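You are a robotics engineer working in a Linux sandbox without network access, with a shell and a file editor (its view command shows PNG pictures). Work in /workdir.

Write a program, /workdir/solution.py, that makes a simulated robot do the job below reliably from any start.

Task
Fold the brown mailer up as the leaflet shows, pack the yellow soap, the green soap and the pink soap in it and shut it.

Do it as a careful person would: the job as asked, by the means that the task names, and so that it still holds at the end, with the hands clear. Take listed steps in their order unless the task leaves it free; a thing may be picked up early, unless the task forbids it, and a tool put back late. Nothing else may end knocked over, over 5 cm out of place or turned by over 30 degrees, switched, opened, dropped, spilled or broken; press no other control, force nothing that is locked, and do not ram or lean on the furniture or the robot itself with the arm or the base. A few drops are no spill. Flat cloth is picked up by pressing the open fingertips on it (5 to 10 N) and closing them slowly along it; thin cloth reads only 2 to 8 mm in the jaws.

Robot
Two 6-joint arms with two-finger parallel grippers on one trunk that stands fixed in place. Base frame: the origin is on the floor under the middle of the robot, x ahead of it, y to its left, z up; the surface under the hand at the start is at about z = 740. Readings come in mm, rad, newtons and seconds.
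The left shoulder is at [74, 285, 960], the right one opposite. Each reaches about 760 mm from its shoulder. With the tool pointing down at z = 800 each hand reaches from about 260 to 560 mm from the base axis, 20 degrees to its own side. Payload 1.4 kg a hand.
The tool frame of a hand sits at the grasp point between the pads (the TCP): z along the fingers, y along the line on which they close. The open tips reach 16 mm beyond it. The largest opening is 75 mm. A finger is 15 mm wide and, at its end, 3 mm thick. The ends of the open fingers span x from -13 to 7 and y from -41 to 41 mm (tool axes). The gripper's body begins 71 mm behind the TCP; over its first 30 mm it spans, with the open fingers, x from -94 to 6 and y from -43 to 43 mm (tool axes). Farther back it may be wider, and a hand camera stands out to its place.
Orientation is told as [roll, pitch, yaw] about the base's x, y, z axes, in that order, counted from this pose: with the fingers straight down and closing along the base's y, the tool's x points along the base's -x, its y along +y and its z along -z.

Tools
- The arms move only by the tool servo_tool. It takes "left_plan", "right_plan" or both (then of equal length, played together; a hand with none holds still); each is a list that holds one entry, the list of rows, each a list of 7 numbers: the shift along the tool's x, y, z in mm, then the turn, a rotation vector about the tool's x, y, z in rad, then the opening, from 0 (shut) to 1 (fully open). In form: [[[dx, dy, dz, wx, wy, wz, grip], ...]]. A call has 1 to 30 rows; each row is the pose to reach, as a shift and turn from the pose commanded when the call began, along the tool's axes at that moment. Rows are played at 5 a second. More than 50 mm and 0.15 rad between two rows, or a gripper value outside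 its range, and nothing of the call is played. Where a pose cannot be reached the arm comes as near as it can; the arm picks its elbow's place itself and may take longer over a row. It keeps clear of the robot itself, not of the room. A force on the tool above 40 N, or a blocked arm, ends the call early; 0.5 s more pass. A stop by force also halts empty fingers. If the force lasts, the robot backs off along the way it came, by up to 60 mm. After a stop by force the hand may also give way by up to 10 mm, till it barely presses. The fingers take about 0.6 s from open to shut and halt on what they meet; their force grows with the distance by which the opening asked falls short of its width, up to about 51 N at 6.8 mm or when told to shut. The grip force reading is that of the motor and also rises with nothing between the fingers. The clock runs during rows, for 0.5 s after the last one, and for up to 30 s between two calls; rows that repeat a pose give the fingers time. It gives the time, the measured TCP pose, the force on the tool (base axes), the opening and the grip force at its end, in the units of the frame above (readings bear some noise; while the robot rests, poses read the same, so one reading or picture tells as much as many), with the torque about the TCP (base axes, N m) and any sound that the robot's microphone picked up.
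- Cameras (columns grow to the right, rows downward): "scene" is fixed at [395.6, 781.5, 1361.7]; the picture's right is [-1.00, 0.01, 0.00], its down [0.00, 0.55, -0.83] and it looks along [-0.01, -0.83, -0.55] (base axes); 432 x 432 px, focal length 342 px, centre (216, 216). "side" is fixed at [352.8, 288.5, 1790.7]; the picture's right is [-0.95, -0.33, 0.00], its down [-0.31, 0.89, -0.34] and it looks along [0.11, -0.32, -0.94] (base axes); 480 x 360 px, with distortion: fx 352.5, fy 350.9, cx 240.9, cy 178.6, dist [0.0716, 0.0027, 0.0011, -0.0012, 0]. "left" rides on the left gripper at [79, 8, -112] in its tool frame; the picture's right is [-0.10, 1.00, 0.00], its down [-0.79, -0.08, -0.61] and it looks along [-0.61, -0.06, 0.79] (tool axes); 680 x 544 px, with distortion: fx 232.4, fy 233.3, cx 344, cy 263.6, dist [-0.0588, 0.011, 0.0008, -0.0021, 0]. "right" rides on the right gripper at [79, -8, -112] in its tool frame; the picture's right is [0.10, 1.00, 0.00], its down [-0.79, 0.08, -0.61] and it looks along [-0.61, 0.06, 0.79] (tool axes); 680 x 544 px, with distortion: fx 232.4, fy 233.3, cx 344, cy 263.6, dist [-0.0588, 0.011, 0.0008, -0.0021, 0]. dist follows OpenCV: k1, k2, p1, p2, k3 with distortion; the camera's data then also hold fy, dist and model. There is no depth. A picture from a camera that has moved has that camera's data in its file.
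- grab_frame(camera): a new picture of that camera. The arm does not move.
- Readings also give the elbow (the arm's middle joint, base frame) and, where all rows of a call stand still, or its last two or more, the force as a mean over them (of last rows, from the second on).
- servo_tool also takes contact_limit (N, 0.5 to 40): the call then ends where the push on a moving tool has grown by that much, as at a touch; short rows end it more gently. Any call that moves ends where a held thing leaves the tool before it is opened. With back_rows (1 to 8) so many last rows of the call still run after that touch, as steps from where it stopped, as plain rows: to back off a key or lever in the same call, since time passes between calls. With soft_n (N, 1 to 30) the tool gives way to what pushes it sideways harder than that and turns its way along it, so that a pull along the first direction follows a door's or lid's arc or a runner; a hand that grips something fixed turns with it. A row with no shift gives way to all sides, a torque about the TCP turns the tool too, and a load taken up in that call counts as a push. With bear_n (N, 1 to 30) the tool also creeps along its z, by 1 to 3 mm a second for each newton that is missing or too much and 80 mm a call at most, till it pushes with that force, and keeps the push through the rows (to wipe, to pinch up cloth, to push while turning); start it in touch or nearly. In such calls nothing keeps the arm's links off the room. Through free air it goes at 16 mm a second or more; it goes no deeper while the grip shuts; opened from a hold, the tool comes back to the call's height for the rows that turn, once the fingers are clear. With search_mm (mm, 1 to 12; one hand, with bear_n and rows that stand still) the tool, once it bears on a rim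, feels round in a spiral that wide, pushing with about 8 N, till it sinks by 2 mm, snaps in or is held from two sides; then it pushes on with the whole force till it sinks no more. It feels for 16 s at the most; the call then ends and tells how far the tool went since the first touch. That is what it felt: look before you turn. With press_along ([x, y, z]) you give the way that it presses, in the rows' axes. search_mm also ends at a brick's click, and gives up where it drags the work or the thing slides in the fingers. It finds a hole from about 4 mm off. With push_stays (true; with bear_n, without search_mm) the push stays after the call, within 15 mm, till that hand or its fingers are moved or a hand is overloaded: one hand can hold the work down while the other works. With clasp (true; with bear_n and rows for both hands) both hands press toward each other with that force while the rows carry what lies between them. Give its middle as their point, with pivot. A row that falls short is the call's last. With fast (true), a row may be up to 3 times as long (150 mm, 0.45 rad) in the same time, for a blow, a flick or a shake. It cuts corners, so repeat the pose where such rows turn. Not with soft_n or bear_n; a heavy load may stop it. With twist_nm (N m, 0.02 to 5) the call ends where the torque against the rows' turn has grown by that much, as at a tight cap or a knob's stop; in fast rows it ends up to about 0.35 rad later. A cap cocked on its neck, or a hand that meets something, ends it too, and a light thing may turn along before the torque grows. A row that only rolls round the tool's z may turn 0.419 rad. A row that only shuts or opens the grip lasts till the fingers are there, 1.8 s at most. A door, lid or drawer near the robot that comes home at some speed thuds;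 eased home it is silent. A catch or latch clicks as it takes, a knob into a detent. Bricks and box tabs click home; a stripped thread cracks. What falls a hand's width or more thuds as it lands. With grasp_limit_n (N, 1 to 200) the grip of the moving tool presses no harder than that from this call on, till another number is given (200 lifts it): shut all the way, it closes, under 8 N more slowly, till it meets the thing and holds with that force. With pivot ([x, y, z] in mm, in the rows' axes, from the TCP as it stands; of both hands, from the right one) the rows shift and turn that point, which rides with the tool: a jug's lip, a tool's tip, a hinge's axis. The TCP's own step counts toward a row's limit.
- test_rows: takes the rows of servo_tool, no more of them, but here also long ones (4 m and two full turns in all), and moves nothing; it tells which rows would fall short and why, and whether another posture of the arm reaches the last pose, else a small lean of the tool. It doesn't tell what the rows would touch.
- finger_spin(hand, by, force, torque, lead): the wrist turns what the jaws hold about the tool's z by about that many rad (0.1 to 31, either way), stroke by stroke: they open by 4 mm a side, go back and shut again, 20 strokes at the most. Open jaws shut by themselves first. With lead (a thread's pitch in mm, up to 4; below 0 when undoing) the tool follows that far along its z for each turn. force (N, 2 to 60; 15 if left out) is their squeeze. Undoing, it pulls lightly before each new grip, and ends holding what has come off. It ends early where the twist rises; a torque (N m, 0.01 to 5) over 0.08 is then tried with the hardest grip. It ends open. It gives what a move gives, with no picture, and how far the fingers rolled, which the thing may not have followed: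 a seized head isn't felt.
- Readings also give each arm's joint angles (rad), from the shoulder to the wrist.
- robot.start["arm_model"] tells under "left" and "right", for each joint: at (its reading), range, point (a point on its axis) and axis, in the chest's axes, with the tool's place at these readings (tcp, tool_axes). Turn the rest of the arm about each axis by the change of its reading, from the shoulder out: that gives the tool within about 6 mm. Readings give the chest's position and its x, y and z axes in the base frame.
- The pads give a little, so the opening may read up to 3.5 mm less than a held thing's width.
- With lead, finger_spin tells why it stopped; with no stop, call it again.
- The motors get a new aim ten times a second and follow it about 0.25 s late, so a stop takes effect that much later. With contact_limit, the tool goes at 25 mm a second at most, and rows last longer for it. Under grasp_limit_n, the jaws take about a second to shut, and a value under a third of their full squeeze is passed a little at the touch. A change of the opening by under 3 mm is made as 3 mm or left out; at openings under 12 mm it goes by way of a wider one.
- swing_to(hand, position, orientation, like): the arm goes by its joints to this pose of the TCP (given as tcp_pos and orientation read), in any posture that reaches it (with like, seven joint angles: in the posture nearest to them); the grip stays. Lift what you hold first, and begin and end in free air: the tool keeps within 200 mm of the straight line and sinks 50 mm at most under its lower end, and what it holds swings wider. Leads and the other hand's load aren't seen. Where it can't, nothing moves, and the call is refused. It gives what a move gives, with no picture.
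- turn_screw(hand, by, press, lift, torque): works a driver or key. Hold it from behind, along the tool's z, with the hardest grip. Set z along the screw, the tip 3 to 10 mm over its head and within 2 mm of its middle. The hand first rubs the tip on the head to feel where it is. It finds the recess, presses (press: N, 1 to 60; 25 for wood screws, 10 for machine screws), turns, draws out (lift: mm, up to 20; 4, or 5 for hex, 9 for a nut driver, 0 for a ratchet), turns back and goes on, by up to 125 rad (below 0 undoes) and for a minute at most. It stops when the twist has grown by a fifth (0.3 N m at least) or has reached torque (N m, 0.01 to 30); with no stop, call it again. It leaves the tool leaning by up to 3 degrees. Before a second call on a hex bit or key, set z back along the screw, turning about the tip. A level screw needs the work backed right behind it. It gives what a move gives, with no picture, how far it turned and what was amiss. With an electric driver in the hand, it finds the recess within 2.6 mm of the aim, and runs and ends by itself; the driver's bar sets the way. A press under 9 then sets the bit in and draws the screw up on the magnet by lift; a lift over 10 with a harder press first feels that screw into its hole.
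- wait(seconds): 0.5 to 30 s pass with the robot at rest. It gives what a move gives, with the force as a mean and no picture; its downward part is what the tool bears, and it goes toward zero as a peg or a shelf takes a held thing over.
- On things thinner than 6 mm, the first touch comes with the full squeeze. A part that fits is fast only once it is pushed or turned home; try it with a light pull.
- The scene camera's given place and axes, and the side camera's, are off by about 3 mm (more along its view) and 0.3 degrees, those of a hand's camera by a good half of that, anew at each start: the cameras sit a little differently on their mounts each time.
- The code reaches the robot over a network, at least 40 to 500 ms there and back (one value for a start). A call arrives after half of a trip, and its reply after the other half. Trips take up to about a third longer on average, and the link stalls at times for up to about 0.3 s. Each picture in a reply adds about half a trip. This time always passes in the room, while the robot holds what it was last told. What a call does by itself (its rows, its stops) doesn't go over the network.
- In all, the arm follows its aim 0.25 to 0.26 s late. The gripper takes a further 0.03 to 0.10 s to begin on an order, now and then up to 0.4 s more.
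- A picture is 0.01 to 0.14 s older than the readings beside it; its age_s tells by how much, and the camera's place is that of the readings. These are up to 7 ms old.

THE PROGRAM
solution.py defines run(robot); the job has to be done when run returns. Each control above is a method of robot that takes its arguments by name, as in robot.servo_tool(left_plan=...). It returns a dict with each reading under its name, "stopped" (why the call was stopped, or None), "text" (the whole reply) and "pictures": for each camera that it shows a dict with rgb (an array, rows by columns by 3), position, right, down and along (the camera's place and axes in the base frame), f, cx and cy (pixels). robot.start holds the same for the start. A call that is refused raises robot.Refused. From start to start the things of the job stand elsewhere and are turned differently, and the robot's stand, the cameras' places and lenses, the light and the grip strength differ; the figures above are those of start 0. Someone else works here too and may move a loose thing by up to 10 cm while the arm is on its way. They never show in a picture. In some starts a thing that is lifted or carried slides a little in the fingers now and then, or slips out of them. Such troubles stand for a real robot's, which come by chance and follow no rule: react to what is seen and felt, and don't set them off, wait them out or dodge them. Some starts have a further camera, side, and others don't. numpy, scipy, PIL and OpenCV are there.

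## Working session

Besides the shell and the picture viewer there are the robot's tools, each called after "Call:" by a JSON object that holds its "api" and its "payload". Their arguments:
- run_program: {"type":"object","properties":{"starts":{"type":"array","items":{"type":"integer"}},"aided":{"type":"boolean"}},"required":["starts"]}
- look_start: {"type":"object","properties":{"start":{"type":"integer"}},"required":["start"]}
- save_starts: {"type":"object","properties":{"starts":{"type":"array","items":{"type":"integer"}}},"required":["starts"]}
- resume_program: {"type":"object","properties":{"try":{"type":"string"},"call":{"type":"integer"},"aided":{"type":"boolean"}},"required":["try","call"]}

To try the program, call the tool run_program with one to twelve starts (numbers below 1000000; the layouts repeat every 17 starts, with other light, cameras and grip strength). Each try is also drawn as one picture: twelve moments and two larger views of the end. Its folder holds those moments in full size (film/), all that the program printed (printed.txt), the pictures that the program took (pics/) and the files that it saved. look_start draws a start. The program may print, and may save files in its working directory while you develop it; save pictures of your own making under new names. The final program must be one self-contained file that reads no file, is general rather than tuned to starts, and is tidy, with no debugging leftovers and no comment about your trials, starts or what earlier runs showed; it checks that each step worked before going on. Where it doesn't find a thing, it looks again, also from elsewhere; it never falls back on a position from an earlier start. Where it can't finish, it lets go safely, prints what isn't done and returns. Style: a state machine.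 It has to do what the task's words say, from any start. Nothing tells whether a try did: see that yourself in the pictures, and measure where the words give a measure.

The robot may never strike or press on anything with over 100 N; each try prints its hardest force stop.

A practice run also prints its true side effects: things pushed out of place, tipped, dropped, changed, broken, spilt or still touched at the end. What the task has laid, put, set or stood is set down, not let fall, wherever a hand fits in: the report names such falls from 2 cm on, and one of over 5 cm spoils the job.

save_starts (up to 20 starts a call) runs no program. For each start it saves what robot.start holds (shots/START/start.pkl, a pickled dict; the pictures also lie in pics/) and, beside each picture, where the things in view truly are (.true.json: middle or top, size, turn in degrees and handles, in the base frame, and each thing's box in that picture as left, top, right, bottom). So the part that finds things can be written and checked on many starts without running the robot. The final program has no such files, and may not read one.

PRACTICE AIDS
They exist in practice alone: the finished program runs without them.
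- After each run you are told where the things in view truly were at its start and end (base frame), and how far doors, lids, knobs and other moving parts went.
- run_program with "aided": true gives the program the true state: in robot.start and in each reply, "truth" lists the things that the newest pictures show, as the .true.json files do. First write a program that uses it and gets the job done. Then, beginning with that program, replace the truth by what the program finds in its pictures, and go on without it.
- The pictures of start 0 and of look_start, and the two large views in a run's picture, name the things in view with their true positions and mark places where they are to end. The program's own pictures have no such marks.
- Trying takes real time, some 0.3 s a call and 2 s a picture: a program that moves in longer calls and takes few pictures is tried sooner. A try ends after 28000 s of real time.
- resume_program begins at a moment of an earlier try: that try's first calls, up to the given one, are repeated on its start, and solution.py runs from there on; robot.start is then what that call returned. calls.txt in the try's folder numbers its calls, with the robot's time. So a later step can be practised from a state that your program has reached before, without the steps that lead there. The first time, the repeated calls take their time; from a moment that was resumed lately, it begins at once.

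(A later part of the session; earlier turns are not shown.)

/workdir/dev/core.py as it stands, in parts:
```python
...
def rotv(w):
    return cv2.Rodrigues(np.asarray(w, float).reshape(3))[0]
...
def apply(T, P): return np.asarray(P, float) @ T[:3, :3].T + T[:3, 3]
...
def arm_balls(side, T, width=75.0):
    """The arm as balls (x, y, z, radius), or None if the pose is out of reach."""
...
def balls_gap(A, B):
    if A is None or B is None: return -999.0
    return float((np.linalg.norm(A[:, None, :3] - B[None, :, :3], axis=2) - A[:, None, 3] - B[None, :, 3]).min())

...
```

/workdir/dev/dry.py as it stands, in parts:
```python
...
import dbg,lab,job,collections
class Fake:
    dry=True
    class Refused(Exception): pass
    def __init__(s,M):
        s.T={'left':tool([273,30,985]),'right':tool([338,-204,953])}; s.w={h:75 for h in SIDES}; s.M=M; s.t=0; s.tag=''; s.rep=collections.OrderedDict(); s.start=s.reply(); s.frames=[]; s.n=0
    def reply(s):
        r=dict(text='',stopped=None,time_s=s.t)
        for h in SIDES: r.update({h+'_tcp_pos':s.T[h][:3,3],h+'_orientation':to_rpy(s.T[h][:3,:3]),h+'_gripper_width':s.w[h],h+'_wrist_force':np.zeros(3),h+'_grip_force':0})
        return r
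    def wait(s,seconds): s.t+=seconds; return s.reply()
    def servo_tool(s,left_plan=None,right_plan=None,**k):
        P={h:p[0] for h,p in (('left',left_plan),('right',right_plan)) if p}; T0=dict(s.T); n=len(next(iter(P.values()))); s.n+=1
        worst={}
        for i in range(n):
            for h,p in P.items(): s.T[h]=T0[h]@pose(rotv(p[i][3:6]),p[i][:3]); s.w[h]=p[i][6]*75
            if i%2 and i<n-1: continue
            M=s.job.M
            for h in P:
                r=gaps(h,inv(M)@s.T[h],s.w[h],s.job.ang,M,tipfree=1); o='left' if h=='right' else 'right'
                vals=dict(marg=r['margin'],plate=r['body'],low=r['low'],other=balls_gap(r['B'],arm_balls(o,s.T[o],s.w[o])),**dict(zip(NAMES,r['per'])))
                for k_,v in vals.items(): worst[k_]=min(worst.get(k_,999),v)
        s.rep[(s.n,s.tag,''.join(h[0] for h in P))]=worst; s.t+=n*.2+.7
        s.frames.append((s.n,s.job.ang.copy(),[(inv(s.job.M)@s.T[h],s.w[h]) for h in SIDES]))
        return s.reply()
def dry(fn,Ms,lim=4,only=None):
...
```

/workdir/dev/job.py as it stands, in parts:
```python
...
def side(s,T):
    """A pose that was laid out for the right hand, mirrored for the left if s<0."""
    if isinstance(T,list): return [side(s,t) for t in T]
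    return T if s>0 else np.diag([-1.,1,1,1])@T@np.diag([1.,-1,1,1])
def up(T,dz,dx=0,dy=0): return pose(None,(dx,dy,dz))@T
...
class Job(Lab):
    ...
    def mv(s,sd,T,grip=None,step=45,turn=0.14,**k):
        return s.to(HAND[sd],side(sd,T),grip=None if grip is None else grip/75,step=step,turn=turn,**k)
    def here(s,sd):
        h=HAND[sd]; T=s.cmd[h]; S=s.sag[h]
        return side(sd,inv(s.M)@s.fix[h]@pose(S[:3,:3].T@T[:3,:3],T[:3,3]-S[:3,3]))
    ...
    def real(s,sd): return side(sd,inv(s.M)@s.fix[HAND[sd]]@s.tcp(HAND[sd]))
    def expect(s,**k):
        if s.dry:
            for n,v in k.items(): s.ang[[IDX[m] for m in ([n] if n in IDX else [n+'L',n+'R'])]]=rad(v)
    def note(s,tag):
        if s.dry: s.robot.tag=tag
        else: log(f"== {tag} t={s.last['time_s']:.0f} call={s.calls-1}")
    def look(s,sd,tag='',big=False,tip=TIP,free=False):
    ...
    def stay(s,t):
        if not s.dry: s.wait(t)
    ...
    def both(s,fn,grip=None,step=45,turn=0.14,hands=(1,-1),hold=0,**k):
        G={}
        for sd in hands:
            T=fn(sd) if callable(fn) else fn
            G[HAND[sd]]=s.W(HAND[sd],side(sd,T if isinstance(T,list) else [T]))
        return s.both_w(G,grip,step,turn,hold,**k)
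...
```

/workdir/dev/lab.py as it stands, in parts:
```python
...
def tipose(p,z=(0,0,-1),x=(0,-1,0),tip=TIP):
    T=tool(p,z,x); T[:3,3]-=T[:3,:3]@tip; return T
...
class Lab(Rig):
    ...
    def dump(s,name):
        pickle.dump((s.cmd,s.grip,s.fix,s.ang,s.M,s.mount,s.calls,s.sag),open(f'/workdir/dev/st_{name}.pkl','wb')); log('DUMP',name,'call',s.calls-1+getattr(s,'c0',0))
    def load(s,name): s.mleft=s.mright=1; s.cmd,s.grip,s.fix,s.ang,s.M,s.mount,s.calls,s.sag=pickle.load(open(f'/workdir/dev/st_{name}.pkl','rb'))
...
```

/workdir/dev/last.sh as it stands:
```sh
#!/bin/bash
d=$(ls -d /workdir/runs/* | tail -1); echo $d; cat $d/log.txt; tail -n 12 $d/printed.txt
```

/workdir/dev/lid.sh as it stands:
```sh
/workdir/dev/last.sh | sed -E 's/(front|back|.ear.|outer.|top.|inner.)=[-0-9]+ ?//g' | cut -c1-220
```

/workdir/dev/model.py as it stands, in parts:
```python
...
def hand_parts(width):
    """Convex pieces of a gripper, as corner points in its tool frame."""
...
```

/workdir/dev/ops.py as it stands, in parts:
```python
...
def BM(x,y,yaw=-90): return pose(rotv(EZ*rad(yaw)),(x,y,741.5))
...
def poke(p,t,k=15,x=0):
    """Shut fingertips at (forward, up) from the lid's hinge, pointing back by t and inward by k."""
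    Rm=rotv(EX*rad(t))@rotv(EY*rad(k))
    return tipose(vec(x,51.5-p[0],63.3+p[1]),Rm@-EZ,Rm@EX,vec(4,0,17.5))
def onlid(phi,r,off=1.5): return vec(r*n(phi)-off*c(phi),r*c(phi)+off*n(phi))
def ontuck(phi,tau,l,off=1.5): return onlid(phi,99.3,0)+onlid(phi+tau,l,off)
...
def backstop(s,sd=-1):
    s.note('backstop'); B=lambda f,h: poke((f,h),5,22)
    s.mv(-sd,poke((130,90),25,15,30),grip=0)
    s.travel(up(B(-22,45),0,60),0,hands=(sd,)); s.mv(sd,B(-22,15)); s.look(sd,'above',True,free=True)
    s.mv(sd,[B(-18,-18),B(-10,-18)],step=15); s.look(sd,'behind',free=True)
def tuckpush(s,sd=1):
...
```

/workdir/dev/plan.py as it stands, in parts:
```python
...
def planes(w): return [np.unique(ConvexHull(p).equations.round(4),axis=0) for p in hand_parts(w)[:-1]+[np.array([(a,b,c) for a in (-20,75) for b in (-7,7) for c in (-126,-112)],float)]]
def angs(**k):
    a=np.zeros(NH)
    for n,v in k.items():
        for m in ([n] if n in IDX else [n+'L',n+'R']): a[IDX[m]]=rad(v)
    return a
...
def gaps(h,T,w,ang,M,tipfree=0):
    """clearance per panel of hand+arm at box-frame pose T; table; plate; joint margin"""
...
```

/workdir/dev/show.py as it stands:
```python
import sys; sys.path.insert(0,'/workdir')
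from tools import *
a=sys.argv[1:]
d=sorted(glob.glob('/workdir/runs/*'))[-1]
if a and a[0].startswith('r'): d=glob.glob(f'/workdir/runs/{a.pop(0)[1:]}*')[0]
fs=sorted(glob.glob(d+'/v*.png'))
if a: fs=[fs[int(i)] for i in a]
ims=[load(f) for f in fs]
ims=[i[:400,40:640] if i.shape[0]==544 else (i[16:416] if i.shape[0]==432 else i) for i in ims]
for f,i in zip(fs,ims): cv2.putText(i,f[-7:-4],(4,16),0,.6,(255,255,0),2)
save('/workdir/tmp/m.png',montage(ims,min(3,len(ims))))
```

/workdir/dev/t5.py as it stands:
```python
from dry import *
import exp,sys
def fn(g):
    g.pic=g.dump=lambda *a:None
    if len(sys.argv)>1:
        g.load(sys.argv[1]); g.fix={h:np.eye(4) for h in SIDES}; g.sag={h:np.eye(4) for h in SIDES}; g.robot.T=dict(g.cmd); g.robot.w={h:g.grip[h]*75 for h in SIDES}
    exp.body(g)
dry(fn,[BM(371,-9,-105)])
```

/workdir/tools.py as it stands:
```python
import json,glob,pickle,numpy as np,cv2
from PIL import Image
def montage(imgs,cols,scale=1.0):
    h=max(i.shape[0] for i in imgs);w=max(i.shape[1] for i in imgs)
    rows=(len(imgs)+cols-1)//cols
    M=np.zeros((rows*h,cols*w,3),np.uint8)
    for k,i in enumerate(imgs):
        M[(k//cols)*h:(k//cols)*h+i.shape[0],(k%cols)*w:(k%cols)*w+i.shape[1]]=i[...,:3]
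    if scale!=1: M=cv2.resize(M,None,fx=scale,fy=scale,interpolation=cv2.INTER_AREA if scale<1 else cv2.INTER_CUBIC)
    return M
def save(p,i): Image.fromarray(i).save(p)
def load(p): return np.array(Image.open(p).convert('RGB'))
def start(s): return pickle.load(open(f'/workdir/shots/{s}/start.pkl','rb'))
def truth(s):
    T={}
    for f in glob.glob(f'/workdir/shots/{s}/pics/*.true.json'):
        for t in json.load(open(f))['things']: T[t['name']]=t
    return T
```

Call:
{"api": "resume_program", "payload": {"try": "075_start0", "call": 346, "aided": true}}

```text
start 0: the program ran to its end; ended at 504 s after 49 calls; force stops 0; side effects: order box flap is still touched; picture: runs/076_start0/film.png
truly, at the start (base frame, mm): brown mailer middle [371.0, -9.0, 741.0], turned -105.0 degrees; yellow soap middle [337.0, 270.0, 748.0], turned -115.0 degrees; brown mailer inside top [375.0, -10.0, 743.0], turned -105.0 degrees; green soap middle [333.0, -352.0, 748.0], turned -125.0 degrees; pink soap middle [510.0, -338.0, 748.0], turned -106.0 degrees; brown mailer right inner wall middle [320.0, -201.0, 741.0], turned to -0.0 degrees (shut 90.0, open 0.0); brown mailer right wall top middle [329.0, -168.0, 741.0], turned to -0.0 degrees (shut 90.0, open 0.0); brown mailer right outer wall middle [338.0, -134.0, 741.0], turned to -0.0 degrees (shut 90.0, open 0.0); brown mailer right back ear middle [420.0, -143.0, 741.0], turned to 0.0 degrees (shut 90.0, open 0.0); brown mailer front wall middle [291.0, 12.0, 741.0], turned to 0.0 degrees (shut 90.0, open 0.0); brown mailer right front ear middle [262.0, -102.0, 741.0], turned to -0.0 degrees (shut 90.0, open 0.0); brown mailer left front ear middle [322.0, 126.0, 741.0], turned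 to -0.0 degrees (shut 90.0, open 0.0); brown mailer right lid wing middle [502.0, -157.0, 741.0], turned to 0.0 degrees (shut 90.0, open 0.0); brown mailer left outer wall middle [404.0, 117.0, 741.0], turned to -0.0 degrees (shut 90.0, open 0.0); brown mailer back wall middle [452.0, -30.0, 741.0], turned to -0.0 degrees (shut 90.0, open 0.0); brown mailer left wall top middle [413.0, 151.0, 741.0], turned to -0.0 degrees (shut 90.0, open 0.0)
truly, at the end (base frame, mm): brown mailer middle [414.0, -47.0, 747.0], turned -85.0 degrees; yellow soap middle [428.0, 12.0, 755.0], turned -85.0 degrees; brown mailer inside top [418.0, -47.0, 748.0], turned -85.0 degrees; green soap middle [438.0, -100.0, 755.0], turned -85.0 degrees; pink soap middle [433.0, -46.0, 755.0], turned -86.0 degrees; brown mailer tuck flap middle [404.0, -48.0, 899.0], turned to 59.3 degrees (shut 90.0, open 0.0); brown mailer left lid wing middle [424.0, 42.0, 841.0], turned to 86.0 degrees (shut 90.0, open 0.0); brown mailer left wall top middle [413.0, 48.0, 810.0], turned to 80.3 degrees (shut 90.0, open 0.0); brown mailer lid middle [452.0, -44.0, 850.0], turned to 29.2 degrees (shut 90.0, open 0.0); brown mailer left outer wall middle [409.0, 51.0, 778.0], turned to 89.6 degrees (shut 90.0, open 0.0); brown mailer front wall middle [366.0, -51.0, 783.0], turned to 89.5 degrees (shut 90.0, open 0.0); brown mailer left inner wall middle [410.0, 44.0, 780.0], turned to 98.9 degrees (shut 90.0, open 0.0); brown mailer left back ear middle [438.0, 50.0, 774.0], turned to 89.5 degrees (shut 90.0, open 0.0); brown mailer right lid wing middle [438.0, -134.0, 841.0], turned to 86.0 degrees (shut 90.0, open 0.0); brown mailer right wall top middle [429.0, -142.0, 810.0], turned to 81.1 degrees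 (shut 90.0, open 0.0); brown mailer right front ear middle [396.0, -144.0, 780.0], turned to 89.5 degrees (shut 90.0, open 0.0)
truly, parts that move: brown mailer right inner wall turns from 90 (shut) to 0 (open) degrees: -0 at the start, -0 to 98.2 on the way, 98.2 at the end; brown mailer right wall top turns from 90 (shut) to 0 (open) degrees: -0 at the start, -0 to 81.1 on the way, 81.1 at the end; brown mailer right outer wall turns from 90 (shut) to 0 (open) degrees: -0 at the start, -0 to 89.6 on the way, 89.6 at the end; brown mailer right back ear turns from 90 (shut) to 0 (open) degrees: 0 at the start, 0 to 0 on the way, 0 at the end; brown mailer front wall turns from 90 (shut) to 0 (open) degrees: 0 at the start, 0 to 89.5 on the way, 89.5 at the end; brown mailer right front ear turns from 90 (shut) to 0 (open) degrees: -0 at the start, -0 to 89.5 on the way, 89.5 at the end; brown mailer left front ear turns from 90 (shut) to 0 (open) degrees: -0 at the start, -0 to 89.5 on the way, 89.5 at the end; brown mailer right lid wing turns from 90 (shut) to 0 (open) degrees: 0 at the start, 0 to 103.1 on the way, 86 at the end
```

```bash
cd /workdir; dev/lid.sh; python3 dev/show.py 2 3 5 7 9 11 13 14 15
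```

```text
/workdir/runs/076_start0
== presslid t=443 call=346
v00 above r [  8.6  -5.1 167.5] F [ 2.  -4.1 -1.2] w0 hit0.62 d 7.1 sag [ 4.9 -1.4  1. ] box(426,-47,741,-84) lid=40 tuck=74 wingL=101 wingR=88 
v01 holds r [ 14.8  -4.2 123.4] F [-2.7  5.2  1.9] w0 hit0.72 d 2.1 sag [0.7 0.7 0.2] box(426,-47,741,-85) lid=44 tuck=68 wingL=100 wingR=88 
v02 pressed r [ 15.  -16.9  86.2] F [1.2 1.4 3.8] w0 hit0.70 d 1.2 sag [ 0.5  2.9 -2.5] box(411,-49,741,-85) lid=73 tuck=61 wingL=89 wingR=89 
v03 off r [ 10.   -6.9 144.5] F [-0.6 -0.3 -2.4] w0 hit0.80 d 3.5 sag [2.6 0.5 4. ] box(409,-49,741,-85) lid=47 tuck=61 wingL=88 wingR=88 
DUMP t call 357
== backstop t=460 call=357
v04 above l [-11.2  80.9  83.1] F [-4.1 -5.1 -0.6] w0 hit0.69 d 7.7 sag [-0.2  5.2 -1.5] box(409,-49,741,-85) lid=47 tuck=61 wingL=88 wingR=88 
v05 behind l [ 3.3 62.7 40.7] F [3.9 6.6 0.2] w0 hit0.42 d 1.5 sag [ 2.  -0.2  3.9] box(406,-50,741,-85) lid=46 tuck=61 wingL=88 wingR=88 
DUMP u call 363
== tuckpush t=467 call=363
v06 above r [ -1.3 -70.8 143.5] F [-0.4 -1.2  2.6] w0 hit0.87 d 5.7 sag [11.5  2.8  3.9] box(406,-50,741,-85) lid=46 tuck=61 wingL=88 wingR=88 
v07 46,66 r [  0.1 -58.  119.7] F [0.1 0.1 3.7] w0 hit0.79 d 2.8 sag [8.8 4.2 1.6] box(406,-50,741,-85) lid=46 tuck=66 wingL=88 wingR=88 
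      want [ -2.5 -58.5 118.8]
v08 46,80 r [ -1.5 -55.  109.3] F [ 2.4 -3.3  2.6] w0 hit0.85 d 1.1 sag [9.  5.9 1.6] box(406,-50,741,-85) lid=49 tuck=77 wingL=88 wingR=88 
      want [ -2.5 -54.2 109.9]
v09 46,92 r [ -1.8 -50.4 101. ] F [ 2.4 -4.4  2.4] w0 hit0.78 d 1.7 sag [10.4  7.5  2.5] box(406,-50,741,-85) lid=50 tuck=89 wingL=88 wingR=88 
      want [ -2.5 -48.9 103.4]
v10 46,103 r [ -3.1 -46.8  97.5] F [ 3.2 -5.1  2. ] w0 hit0.68 d 2.1 sag [9.5 5.6 2.1] box(412,-48,741,-86) lid=50 tuck=96 wingL=88 wingR=88 
      want [ -2.5 -43.   98.5]
v11 46,112 r [ -4.9 -43.4  97.7] F [ 2.5 -5.2  1.8] w0 hit0.89 d 4.3 sag [10.4  3.3  3.2] box(415,-48,741,-85) lid=50 tuck=106 wingL=88 wingR=88 
      want [ -2.5 -37.5  95.4]
v12 50,114 r [  2.8 -43.8  88. ] F [ 0.7 -3.3  3.1] w0 hit0.73 d 2.1 sag [14.7  8.9  6.4] box(415,-48,741,-85) lid=49 tuck=113 wingL=88 wingR=88 
      want [ -2.5 -38.   89.4]
v13 56,113 r [ -3.  -40.6  79.6] F [ 1.5 -2.2  2.6] w0 hit0.72 d 0.8 sag [14.   8.2  6.9] box(415,-48,741,-85) lid=49 tuck=120 wingL=88 wingR=88 
      want [ -2.5 -40.9  80.1]
v14 62,111 r [ -6.1 -40.3  72.3] F [ 0.4 -1.   3.3] w0 hit0.69 d 1.7 sag [11.7  5.1  3.7] box(415,-48,741,-85) lid=46 tuck=118 wingL=88 wingR=88 
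      want [ -2.5 -43.6  70.5]
v15 left l [-2.5 61.4 45.1] F [-0.4  1.4 -0.1] w0 hit0.26 d 0.6 box(415,-48,741,-85) lid=46 tuck=117 wingL=88 wingR=88 
v16 off r [-10.  -60.7  99.8] F [-2.4  0.8 -1.3] w0 hit0.68 d 5.1 sag [ 3.2 -4.5 -0.8] box(415,-48,741,-85) lid=39 tuck=69 wingL=88 wingR=88 
DUMP v call 385
== home t=482 call=385
v18 above r [  3.1 -16.6 106.3] F [ 2.1 -2.5 -0.7] w0 hit0.32 d 4.6 sag [-1.8 -1.3 -1.6] box(416,-47,755,-85) tilt=15 lid=30 tuck=61 wingL=86 wingR=86 
v19 down r [  0.3 -33.5  57.8] F [ 0.4 -0.3  2.3] w0 hit0.25 d 6.5 box(415,-47,751,-85) tilt=11 lid=30 tuck=73 wingL=86 wingR=86 
v20 off r [ -3.8 -39.7 125. ] F [ 0.6  0.4 -2. ] w0 hit0.35 d 6.1 sag [ 4.  -1.1  3.9] box(414,-47,747,-85) tilt=7 lid=29 tuck=60 wingL=86 wingR=86 
v21 later r [ -2.3 -43.7 128.4] F [-0.3  0.5 -1.8] w0 hit0.67 d 3.1 box(414,-47,747,-85) tilt=6 lid=29 tuck=59 wingL=86 wingR=86 
```

View /workdir/tmp/m.png

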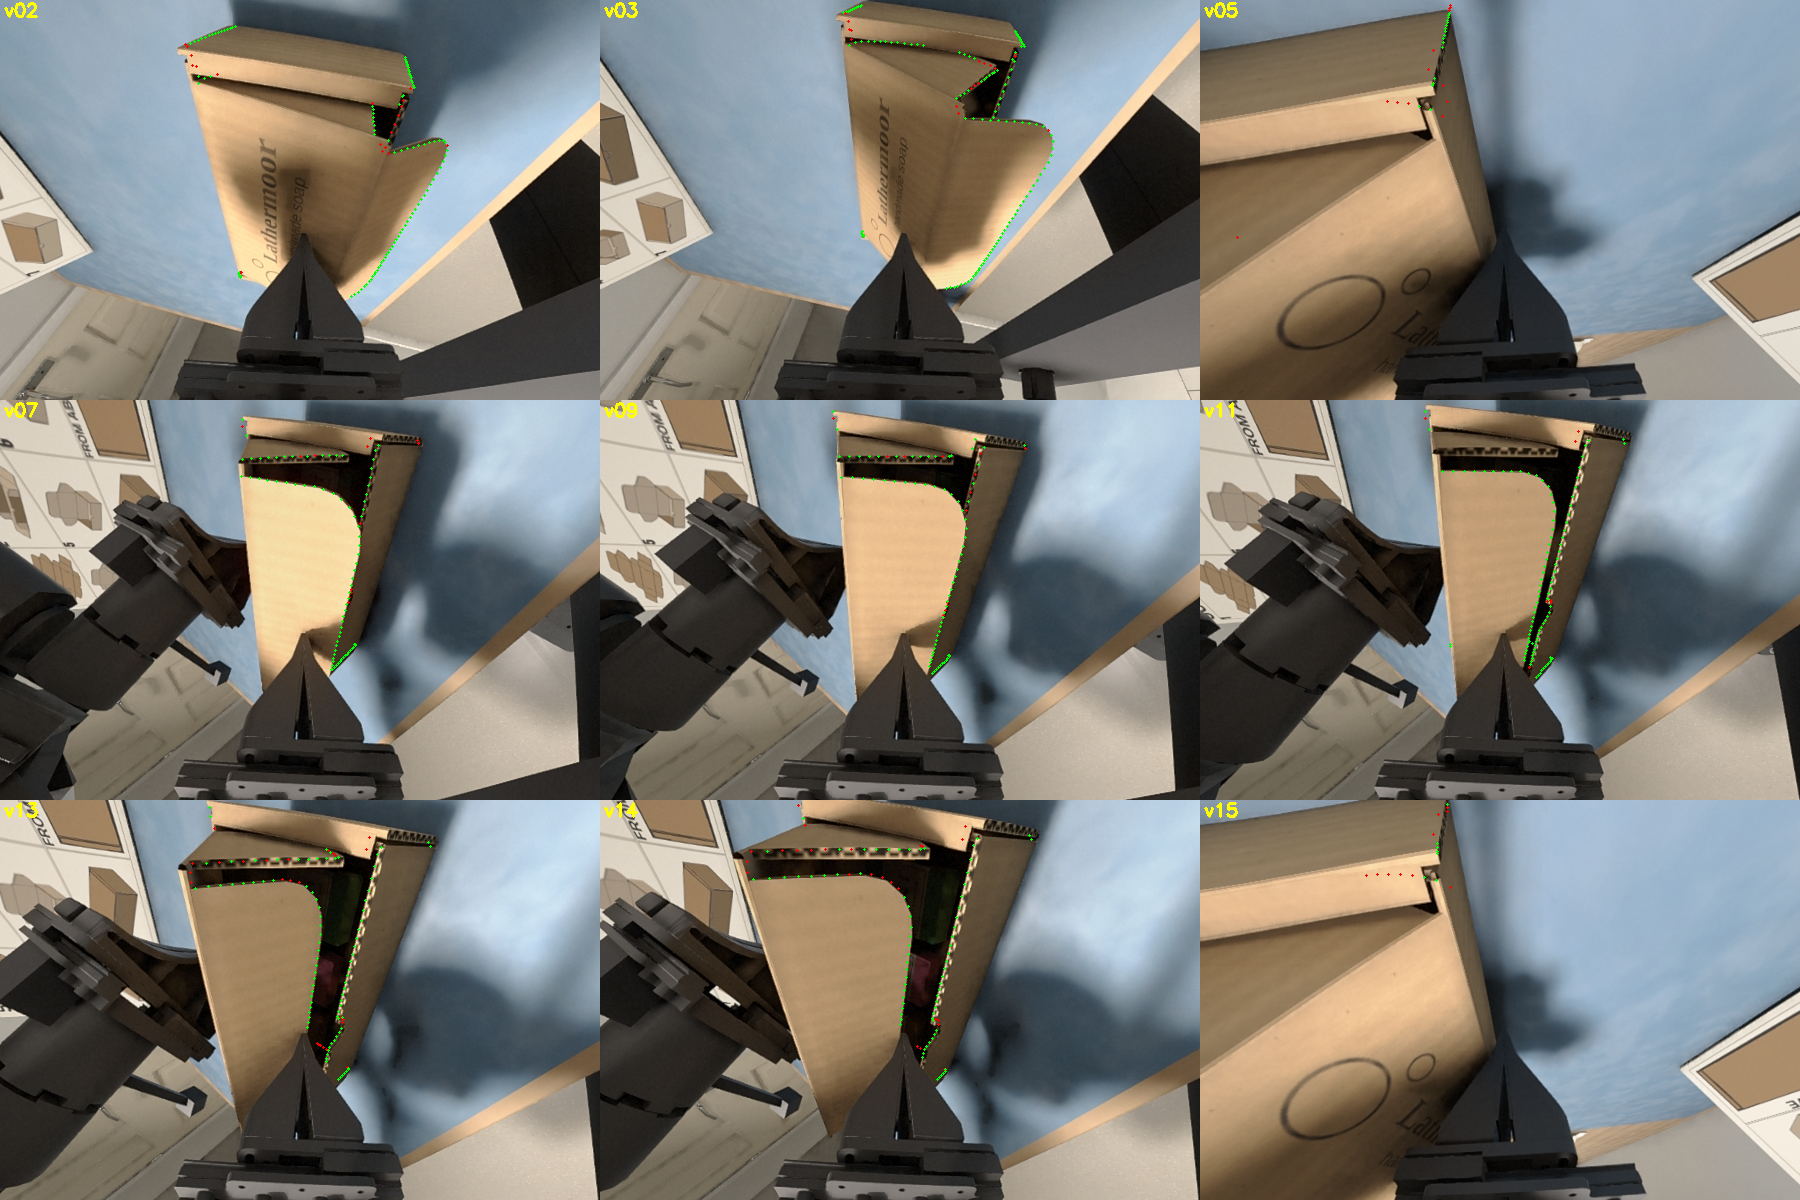

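```bash
cd /workdir/dev; cat >> ops.py <<'EOF'
def fork(p,t,w,k=12,x=4):
    """The front fingertip's inner corner at (forward, up) from the lid's hinge, pointing back by t."""
    Rm=rotv(EX*rad(t))@rotv(EY*rad(k))
    return tipose(vec(x,51.5-p[0],63.3+p[1]),Rm@-EZ,Rm@EX,vec(5,w/2,16.5))
def tuckfork(s,sd=1):
    s.note('tuckfork'); phi,tau=deg(s.ang[[IDX['lid'],IDX['tuck']]])
    def go(p,t,w,tag,**k):
        s.both([fork(p,t,w)],grip=[w],hands=(sd,),step=8,contact_limit=22); s.expect(**k); s.look(sd,tag,free=True,tip=vec(5,w/2,16.5))
        s.dry or log('      want',apply(fork(p,t,w),vec(5,w/2,16.5)),'rear',apply(s.real(sd),vec(5,-w/2,16.5)))
        if not s.dry and s.truth['brown mailer']['tilt']>8: raise SystemExit
    s.mv(sd,fork(ontuck(phi,tau,42,24),25,50),grip=50); s.look(sd,'above',True,free=True)
    for p,a,t in ((phi,tau+5,25),(49,82,25),(50,98,22),(50,110,20)): go(ontuck(p,a,42),t,50,f'{p:.0f},{a:.0f}',lid=p,tuck=a)
    for p,t,w,e in (((89,21),15,50,(52,112)),((91,15),13,50,(58,112)),((93,9),12,50,(65,108)),((100,8),10,50,(70,103)),((120,10),4,55,(78,97)),((135,4),3,55,(88,92)),((135,-4),4,55,(90,90))):
        if p[0]>130: s.strict=0
        go(p,t,w,str(p),lid=e[0],tuck=e[1])
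        if p==(100,8): s.dump('v'); s.mv(-sd,[up(s.here(-sd),5,0,15),up(s.here(-sd),70,20,20),up(s.here(-sd),110,200,-40)])
    s.stay(3); s.mv(sd,[up(s.here(sd),15),up(s.here(sd),70)],step=15); s.look(sd,'off',free=True); s.stay(10); s.look(sd,'later'); s.pic('scene')
EOF
cat > exp.py <<'EOF'
from ops import *
def body(s):
    tuckfork(s)
def run(robot):
    s=Job(robot); s.load('u'); body(s)
EOF
python3 t5.py u
```

```text
2 tuckfork r other:[5]
3 tuckfork r other:[0]
4 tuckfork r other:[-15]
5 tuckfork r other:[-25]
6 tuckfork r other:[-38]
7 tuckfork r other:[-42]
8 tuckfork r other:[-42]
9 tuckfork r other:[-41]
10 tuckfork l other:[-25]
time 16.6 calls 14
```

```bash
cd /workdir/dev; cat >> plan.py <<'EOF'
@functools.lru_cache(200)
def skin(w):
    out=[]
    for p in hand_parts(w):
        for tri in p[ConvexHull(p).simplices]:
            for a,b in ((0,1),(1,2),(2,0)):
                m=int(np.linalg.norm(tri[a]-tri[b])/8)+2; out.append(np.linspace(tri[a],tri[b],m))
    return np.unique(np.vstack(out).round(0),axis=0)
def hands_gap(A,wa,B,wb):
    f=lambda A,wa,B,wb: min((apply(inv(B)@A,skin(round(wa)))@e[:,:3].T+e[:,3]).max(1).min() for e in planes(round(wb)))
    return min(f(A,wa,B,wb),f(B,wb,A,wa))
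EOF
sed -i "s/other=balls_gap(r\['B'\],arm_balls(o,s.T\[o\],s.w\[o\]))/other=other_gap(h,s.T[h],s.w[h],o,s.T[o],s.w[o])/" dry.py
python3 - <<'EOF'
t=open('/workdir/dev/dry.py').read()
t=t.replace("class Fake:","""def other_gap(h,A,wa,o,B,wb):
    a,b=arm_balls(h,A,wa),arm_balls(o,B,wb); g=balls_gap(a,b)
    if g>10 or g<-900: return g
    return min(hands_gap(A,wa,B,wb),balls_gap(a[15:],b),balls_gap(a,b[15:]))
class Fake:""")
open('/workdir/dev/dry.py','w').write(t)
EOF
cat > t16.py <<'EOF'
from dry import *
from ops import *
for M in (BM(400,0),):
  for kl,tl,xl in ((22,5,0),(35,0,0),(50,0,0),(50,5,10),(50,-8,0),(58,0,0)):
    L=side(-1,poke((-10,-18),tl,kl,xl)); r=gaps('left',L,0,angs(front=90,back=90,fear=90,bear=90,outer=90,top=90,inner=90,lid=48,wing=88,tuck=60),M,1)
    print(kl,tl,xl,'marg',round(r['margin']),'low',round(r['low']),'card',r['per'].min().round(),[[round(other_gap('left',M@L,0,'right',M@fork(p,t,w,k,x),w)) for p,t,w in (((89,21),15,50),((93,9),12,50))] for k,x in ((12,4),(25,4),(25,15),(35,10),(45,5))])
EOF
python3 t16.py
```

```text
22 5 0 marg 50 low 72 card 3.0 [[-40, -41], [-32, -36], [-25, -28], [-10, -8], [-10, -8]]
35 0 0 marg 56 low 69 card 3.0 [[-24, -29], [2, 2], [3, 2], [3, 3], [4, 3]]
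50 0 0 marg 44 low 49 card 0.0 [[3, -4], [5, 4], [6, 5], [7, 7], [11, 14]]
50 5 10 marg 46 low 49 card -1.0 [[-7, -8], [-5, -4], [5, -3], [10, 6], [14, 14]]
50 -8 0 marg 41 low 47 card 2.0 [[17, 11], [19, 11], [14, 16], [18, 20], [21, 25]]
58 0 0 marg 37 low 26 card -3.0 [[4, 3], [7, 6], [14, 8], [20, 17], [24, 26]]
```

```bash
cd /workdir/dev; sed -i 's/B=lambda f,h: poke((f,h),5,22)/B=lambda f,h: poke((f,h),-12,48)/; s/def fork(p,t,w,k=12,x=4)/def fork(p,t,w,k=25,x=4)/; s/s.mv(sd,\[B(-18,-18),B(-10,-18)\]/s.mv(sd,[B(-16,-14),B(-4,-14)]/; s/up(s.here(-sd),5,0,15),up(s.here(-sd),70,20,20),up(s.here(-sd),110,200,-40)/up(s.here(-sd),5,0,15),up(s.here(-sd),60,60,20),up(s.here(-sd),80,160,-20)/' ops.py
cat > exp.py <<'EOF'
from ops import *
def body(s):
    backstop(s); s.dump('u'); tuckfork(s)
def run(robot):
    s=Job(robot); s.load('t'); body(s)
EOF
python3 t5.py t
```

```text
4 backstop l back:3 lid:2
time 23.2 calls 18
```

Call:
{"api": "resume_program", "payload": {"try": "076_start0", "call": 357, "aided": true}}

```text
start 0: the program crashed; ended at 487 s after 29 calls; force stops 0; side effects: order box lid is still touched; picture: runs/077_start0/film.png
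truly, at the start (base frame, mm): brown mailer middle [371.0, -9.0, 741.0], turned -105.0 degrees; yellow soap middle [337.0, 270.0, 748.0], turned -115.0 degrees; brown mailer inside top [375.0, -10.0, 743.0], turned -105.0 degrees; green soap middle [333.0, -352.0, 748.0], turned -125.0 degrees; pink soap middle [510.0, -338.0, 748.0], turned -106.0 degrees; brown mailer right inner wall middle [320.0, -201.0, 741.0], turned to -0.0 degrees (shut 90.0, open 0.0); brown mailer right wall top middle [329.0, -168.0, 741.0], turned to -0.0 degrees (shut 90.0, open 0.0); brown mailer right outer wall middle [338.0, -134.0, 741.0], turned to -0.0 degrees (shut 90.0, open 0.0); brown mailer right back ear middle [420.0, -143.0, 741.0], turned to 0.0 degrees (shut 90.0, open 0.0); brown mailer front wall middle [291.0, 12.0, 741.0], turned to 0.0 degrees (shut 90.0, open 0.0); brown mailer right front ear middle [262.0, -102.0, 741.0], turned to -0.0 degrees (shut 90.0, open 0.0); brown mailer left front ear middle [322.0, 126.0, 741.0], turned to -0.0 degrees (shut 90.0, open 0.0); brown mailer right lid wing middle [502.0, -157.0, 741.0], turned to 0.0 degrees (shut 90.0, open 0.0); brown mailer left outer wall middle [404.0, 117.0, 741.0], turned to -0.0 degrees (shut 90.0, open 0.0); brown mailer back wall middle [452.0, -30.0, 741.0], turned to -0.0 degrees (shut 90.0, open 0.0); brown mailer left wall top middle [413.0, 151.0, 741.0], turned to -0.0 degrees (shut 90.0, open 0.0)
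truly, at the end (base frame, mm): brown mailer lid middle [388.0, -70.0, 808.0], turned to 84.5 degrees (shut 90.0, open 0.0); brown mailer tuck flap middle [339.0, -72.0, 784.0], turned to 94.8 degrees (shut 90.0, open 0.0); brown mailer front wall middle [336.0, -72.0, 773.0], turned to 89.3 degrees (shut 90.0, open 0.0); brown mailer right lid wing middle [390.0, -158.0, 785.0], turned to 88.9 degrees (shut 90.0, open 0.0); brown mailer right wall top middle [391.0, -166.0, 805.0], turned to 81.1 degrees (shut 90.0, open 0.0); brown mailer back wall middle [439.0, -69.0, 773.0], turned to 91.2 degrees (shut 90.0, open 0.0); brown mailer right inner wall middle [391.0, -162.0, 775.0], turned to 98.2 degrees (shut 90.0, open 0.0); brown mailer right front ear middle [362.0, -167.0, 772.0], turned to 89.5 degrees (shut 90.0, open 0.0); brown mailer right outer wall middle [391.0, -169.0, 773.0], turned to 89.6 degrees (shut 90.0, open 0.0); brown mailer left lid wing middle [384.0, 17.0, 785.0], turned to 88.9 degrees (shut 90.0, open 0.0); brown mailer left wall top middle [385.0, 25.0, 805.0], turned to 80.3 degrees (shut 90.0, open 0.0); brown mailer left inner wall middle [385.0, 21.0, 775.0], turned to 98.9 degrees (shut 90.0, open 0.0); brown mailer left outer wall middle [385.0, 28.0, 773.0], turned to 89.6 degrees (shut 90.0, open 0.0); mailer leaflet middle [843.0, 3.0, 873.0], turned -97.0 degrees
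truly, parts that move: brown mailer right inner wall turns from 90 (shut) to 0 (open) degrees: -0 at the start, -0 to 98.2 on the way, 98.2 at the end; brown mailer right wall top turns from 90 (shut) to 0 (open) degrees: -0 at the start, -0 to 81.1 on the way, 81.1 at the end; brown mailer right outer wall turns from 90 (shut) to 0 (open) degrees: -0 at the start, -0 to 89.6 on the way, 89.6 at the end; brown mailer right back ear turns from 90 (shut) to 0 (open) degrees: 0 at the start, 0 to 0 on the way, 0 at the end; brown mailer front wall turns from 90 (shut) to 0 (open) degrees: 0 at the start, 0 to 89.5 on the way, 89.3 at the end; brown mailer right front ear turns from 90 (shut) to 0 (open) degrees: -0 at the start, -0 to 89.5 on the way, 89.5 at the end; brown mailer left front ear turns from 90 (shut) to 0 (open) degrees: -0 at the start, -0 to 89.5 on the way, 89.5 at the end; brown mailer right lid wing turns from 90 (shut) to 0 (open) degrees: 0 at the start, 0 to 103.1 on the way, 88.9 at the end
Traceback (most recent call last):
  File "solution.py", line 3, in run
    def run(robot): exp.run(robot)
                    ~~~~~~~^^^^^^^
  File "/workdir/dev/exp.py", line 5, in run
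    s=Job(robot); s.load('t'); body(s)
                               ~~~~^^^
  File "/workdir/dev/exp.py", line 3, in body
    backstop(s); s.dump('u'); tuckfork(s)
                              ~~~~~~~~^^^
  File "/workdir/dev/ops.py", line 393, in tuckfork
    go(p,t,w,str(p),lid=e[0],tuck=e[1])
    ~~^^^^^^^^^^^^^^^^^^^^^^^^^^^^^^^^^
  File "/workdir/dev/ops.py", line 388, in go
    if not s.dry and s.truth['brown mailer']['tilt']>8: raise SystemExit
                     ~~~~~~~^^^^^^^^^^^^^^^^
KeyError: 'brown mailer'
```

```bash
cd /workdir; dev/lid.sh; python3 dev/show.py 1 4 6 7 8 9 10 13 15
```

```text
/workdir/runs/077_start0
== backstop t=460 call=357
v00 above l [-2.1 73.8 81. ] F [-1.7 -5.1  1. ] w0 hit0.31 d 3.4 sag [ 5.7  1.5 -0.6] box(409,-49,741,-85) lid=47 tuck=61 wingL=88 wingR=88 
v01 behind l [-1.4 56.9 45.6] F [ 0.1  0.8 -0.1] w0 hit0.13 d 0.0 sag [5.  0.9 4.6] box(409,-49,741,-85) lid=47 tuck=61 wingL=88 wingR=88 
DUMP u call 363
== tuckfork t=466 call=363
v02 above r [  6.9 -49.2 156.6] F [ 0.8 -3.   0. ] w50 hit0.68 d 2.8 sag [6.5 5.7 2.1] box(409,-49,741,-85) lid=47 tuck=61 wingL=88 wingR=88 
v03 47,66 r [  3.2 -62.6 116. ] F [ 0.3 -1.4  2.5] w50 hit0.73 d 1.9 sag [8.7 5.7 1.3] box(409,-49,741,-85) lid=47 tuck=68 wingL=88 wingR=88 
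      want [  4.  -60.1 116.9] rear [  2.4 -17.6 137.8]
v04 49,82 r [  2.2 -60.9 101.1] F [-0.7 -0.8  2.7] w50 hit0.65 d 2.1 sag [9.7 3.8 1.5] box(412,-48,741,-86) lid=51 tuck=79 wingL=88 wingR=88 
      want [  4.  -56.1 102. ] rear [  0.9 -15.5 122. ]
v05 50,98 r [  2.3 -51.9  93.7] F [ 2.2 -5.   1.6] w50 hit0.72 d 2.9 sag [11.2  2.6  1.9] box(416,-48,741,-86) lid=53 tuck=94 wingL=88 wingR=88 
      want [  4.  -48.1  92.3] rear [  3.3  -4.9 110.8]
v06 50,110 r [  0.7 -47.8  87.6] F [ 1.2 -6.6  2. ] w50 hit0.71 d 1.5 sag [14.9  3.7  4.3] box(419,-49,741,-84) lid=56 tuck=102 wingL=88 wingR=88 
      want [  4.  -40.3  88.2] rear [  2.5  -0.1 102.6]
v07 (89, 21) r [ -0.2 -43.7  82.5] F [ 1.8 -6.2  1.5] w50 hit0.59 d 3.0 sag [15.8  3.3  3.9] box(423,-50,741,-83) lid=56 tuck=111 wingL=88 wingR=88 
      want [  4.  -37.5  84.3] rear [ 0.6  4.4 96.1]
v08 (91, 15) r [ -1.8 -38.4  74.1] F [ 0.9 -7.9  3.4] w50 hit0.57 d 5.9 sag [14.6  1.   2.2] box(424,-50,741,-82) lid=58 tuck=118 wingL=88 wingR=88 
      want [  4.  -39.5  78.3] rear [ 0.  10.1 86.3]
v09 (93, 9) r [ -1.7 -36.6  74.6] F [-0.2 -5.6  2.9] w50 hit0.65 d 1.1 sag [10.7 -1.9 -0.3] box(425,-52,741,-81) lid=58 tuck=120 wingL=88 wingR=88 
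      want [  4.  -41.5  72.3] rear [-0.4 12.2 85.5]
v10 (100, 8) r [ -0.4 -37.4  73. ] F [-3.   0.9  3.3] w50 hit0.68 d 0.5 sag [ 2.7 -6.9 -3.6] box(424,-53,741,-80) lid=58 tuck=119 wingL=88 wingR=88 
      want [  4.  -48.5  71.3] rear [-0.6 11.4 84. ]
DUMP v call 381
v11 (120, 10) r [  4.2 -49.5  74.3] F [-0.3 -1.3  2.7] w54 hit0.70 d 2.8 sag [-10.   -7.6  -6.5] box(418,-59,741,-81) lid=64 tuck=106 wingL=88 wingR=88 
      want [  4.  -68.5  73.3] rear [ 2.5  5.  81.3]
v12 (135, 4) r [ 10.9 -55.9  64.7] F [-1.2  5.3  1.5] w54 hit0.59 d 4.7 sag [-2.6 -2.  -1.4] lid=84 tuck=95 wingL=89 wingR=89 
      want [  4.  -83.5  67.3] rear [ 3.6 -1.4 65.5]
    s=Job(robot); s.load('t'); body(s)
                               ~~~~^^^
  File "/workdir/dev/exp.py", line 3, in body
    backstop(s); s.dump('u'); tuckfork(s)
                              ~~~~~~~~^^^
  File "/workdir/dev/ops.py", line 393, in tuckfork
    go(p,t,w,str(p),lid=e[0],tuck=e[1])
    ~~^^^^^^^^^^^^^^^^^^^^^^^^^^^^^^^^^
  File "/workdir/dev/ops.py", line 388, in go
    if not s.dry and s.truth['brown mailer']['tilt']>8: raise SystemExit
                     ~~~~~~~^^^^^^^^^^^^^^^^
KeyError: 'brown mailer'Traceback (most recent call last):
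  File "/workdir/dev/show.py", line 7, in <module>
    if a: fs=[fs[int(i)] for i in a]
              ~~^^^^^^^^
IndexError: list index out of range
```

```bash
cd /workdir/dev; cat > exp.py <<'EOF'
from ops import *
def body(s):
    sd=1
    s.mv(-sd,[up(s.here(-sd),5,0,15),up(s.here(-sd),60,60,20),up(s.here(-sd),80,160,-20)])
    s.both([fork((104,10),8,55),fork((112,12),4,58)],grip=[55,58],hands=(1,),step=8); s.look(1,'in',free=True)
    s.mv(1,up(s.here(1),60,0,-12),step=20); s.look(1,'off',free=True); s.stay(3); s.look(1,'later')
    P=lambda p,dz=0: poke(onlid(p,82)+(0,dz),8,12)
    s.mv(1,P(60,18),grip=0); s.look(1,'above',free=True)
    s.mv(1,[P(p) for p in (60,70,80,90)]+[P(90,-8)],step=8,contact_limit=20,hold=2); s.expect(lid=90,tuck=90); s.look(1,'down')
    s.mv(1,[P(90,10),P(90,90)],step=15); s.look(1,'off',free=True); s.stay(20); s.look(1,'later'); s.pic('scene')
def run(robot):
    s=Job(robot); s.load('v'); body(s)
EOF
python3 t5.py v
```

```text
2  r lid:4
5  r lid:-9 tuck:-5
time 11.200000000000003 calls 6
```

Call:
{"api": "resume_program", "payload": {"try": "077_start0", "call": 381, "aided": true}}

```text
start 0: the program ran to its end; ended at 519 s after 16 calls; force stops 0; side effects: none; picture: runs/078_start0/film.png
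truly, at the start (base frame, mm): brown mailer middle [371.0, -9.0, 741.0], turned -105.0 degrees; yellow soap middle [337.0, 270.0, 748.0], turned -115.0 degrees; brown mailer inside top [375.0, -10.0, 743.0], turned -105.0 degrees; green soap middle [333.0, -352.0, 748.0], turned -125.0 degrees; pink soap middle [510.0, -338.0, 748.0], turned -106.0 degrees; brown mailer right inner wall middle [320.0, -201.0, 741.0], turned to -0.0 degrees (shut 90.0, open 0.0); brown mailer right wall top middle [329.0, -168.0, 741.0], turned to -0.0 degrees (shut 90.0, open 0.0); brown mailer right outer wall middle [338.0, -134.0, 741.0], turned to -0.0 degrees (shut 90.0, open 0.0); brown mailer right back ear middle [420.0, -143.0, 741.0], turned to 0.0 degrees (shut 90.0, open 0.0); brown mailer front wall middle [291.0, 12.0, 741.0], turned to 0.0 degrees (shut 90.0, open 0.0); brown mailer right front ear middle [262.0, -102.0, 741.0], turned to -0.0 degrees (shut 90.0, open 0.0); brown mailer left front ear middle [322.0, 126.0, 741.0], turned to -0.0 degrees (shut 90.0, open 0.0); brown mailer right lid wing middle [502.0, -157.0, 741.0], turned to 0.0 degrees (shut 90.0, open 0.0); brown mailer left outer wall middle [404.0, 117.0, 741.0], turned to -0.0 degrees (shut 90.0, open 0.0); brown mailer back wall middle [452.0, -30.0, 741.0], turned to -0.0 degrees (shut 90.0, open 0.0); brown mailer left wall top middle [413.0, 151.0, 741.0], turned to -0.0 degrees (shut 90.0, open 0.0)
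truly, at the end (base frame, mm): brown mailer middle [420.0, -58.0, 741.0], turned -80.0 degrees; green soap middle [447.0, -111.0, 751.0], turned -79.0 degrees; pink soap middle [438.0, -56.0, 751.0], turned -80.0 degrees; brown mailer left wall top middle [403.0, 36.0, 805.0], turned to 80.3 degrees (shut 90.0, open 0.0); brown mailer lid middle [421.0, -58.0, 804.0], turned to 90.0 degrees (shut 90.0, open 0.0); brown mailer left outer wall middle [402.0, 39.0, 773.0], turned to 89.6 degrees (shut 90.0, open 0.0); brown mailer left lid wing middle [405.0, 29.0, 781.0], turned to 89.0 degrees (shut 90.0, open 0.0); brown mailer left inner wall middle [404.0, 32.0, 775.0], turned to 98.9 degrees (shut 90.0, open 0.0); brown mailer tuck flap middle [372.0, -67.0, 775.0], turned to 89.6 degrees (shut 90.0, open 0.0); brown mailer front wall middle [369.0, -67.0, 773.0], turned to 89.3 degrees (shut 90.0, open 0.0); brown mailer right wall top middle [438.0, -151.0, 805.0], turned to 81.1 degrees (shut 90.0, open 0.0); brown mailer back wall middle [471.0, -48.0, 773.0], turned to 90.9 degrees (shut 90.0, open 0.0); brown mailer right lid wing middle [437.0, -143.0, 781.0], turned to 89.0 degrees (shut 90.0, open 0.0); brown mailer right inner wall middle [437.0, -147.0, 775.0], turned to 98.2 degrees (shut 90.0, open 0.0); brown mailer right front ear middle [409.0, -156.0, 772.0], turned to 89.5 degrees (shut 90.0, open 0.0); brown mailer right outer wall middle [438.0, -154.0, 773.0], turned to 89.6 degrees (shut 90.0, open 0.0)
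truly, parts that move: brown mailer right inner wall turns from 90 (shut) to 0 (open) degrees: -0 at the start, -0 to 98.2 on the way, 98.2 at the end; brown mailer right wall top turns from 90 (shut) to 0 (open) degrees: -0 at the start, -0 to 81.1 on the way, 81.1 at the end; brown mailer right outer wall turns from 90 (shut) to 0 (open) degrees: -0 at the start, -0 to 89.6 on the way, 89.6 at the end; brown mailer right back ear turns from 90 (shut) to 0 (open) degrees: 0 at the start, 0 to 0 on the way, 0 at the end; brown mailer front wall turns from 90 (shut) to 0 (open) degrees: 0 at the start, 0 to 89.5 on the way, 89.3 at the end; brown mailer right front ear turns from 90 (shut) to 0 (open) degrees: -0 at the start, -0 to 89.5 on the way, 89.5 at the end; brown mailer left front ear turns from 90 (shut) to 0 (open) degrees: -0 at the start, -0 to -0 on the way, -0 at the end; brown mailer right lid wing turns from 90 (shut) to 0 (open) degrees: 0 at the start, 0 to 89 on the way, 89 at the end
```

```bash
cd /workdir; dev/lid.sh; python3 dev/show.py 0 2 3 4 6 7
```

```text
/workdir/runs/078_start0
v00 in r [  1.  -18.7  79.1] F [-0.2 -1.3  1.8] w58 hit0.63 d 1.7 sag [-8.5 -6.3 -5.6] box(425,-55,741,-79) lid=59 tuck=106 wingL=88 wingR=88 
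v01 off r [  5.4 -39.7 130.5] F [-0.8  0.7 -2.2] w58 hit0.53 d 1.6 sag [ 3.  -0.1  2.7] box(420,-58,741,-80) lid=61 tuck=106 wingL=88 wingR=88 
v02 later r [  9.  -41.2 131.4] F [-0.5  2.  -1.2] w58 hit0.69 d 3.3 box(420,-58,741,-80) lid=61 tuck=106 wingL=88 wingR=88 
v03 above r [ -5.9 -26.  127.1] F [ 1.8 -4.2 -0.4] w0 hit0.69 d 2.5 sag [10.6  0.5  0.8] box(420,-58,741,-80) lid=61 tuck=106 wingL=88 wingR=88 
v04 down r [  3.8 -29.1  58.2] F [ 0.5 -0.7  4.1] w0 hit0.69 d 2.2 box(420,-58,741,-80) lid=90 tuck=90 wingL=89 wingR=89 
v05 off r [ -2.  -23.3 149.4] F [ 0.2  0.5 -2.2] w0 hit0.70 d 2.2 sag [ 2.7 -0.7  4.3] box(420,-58,741,-80) lid=90 tuck=90 wingL=89 wingR=89 
v06 later r [ -1.9 -24.2 150.9] F [-0.3  0.9 -1.2] w0 hit0.67 d 1.1 box(420,-58,741,-80) lid=90 tuck=90 wingL=89 wingR=89 
```

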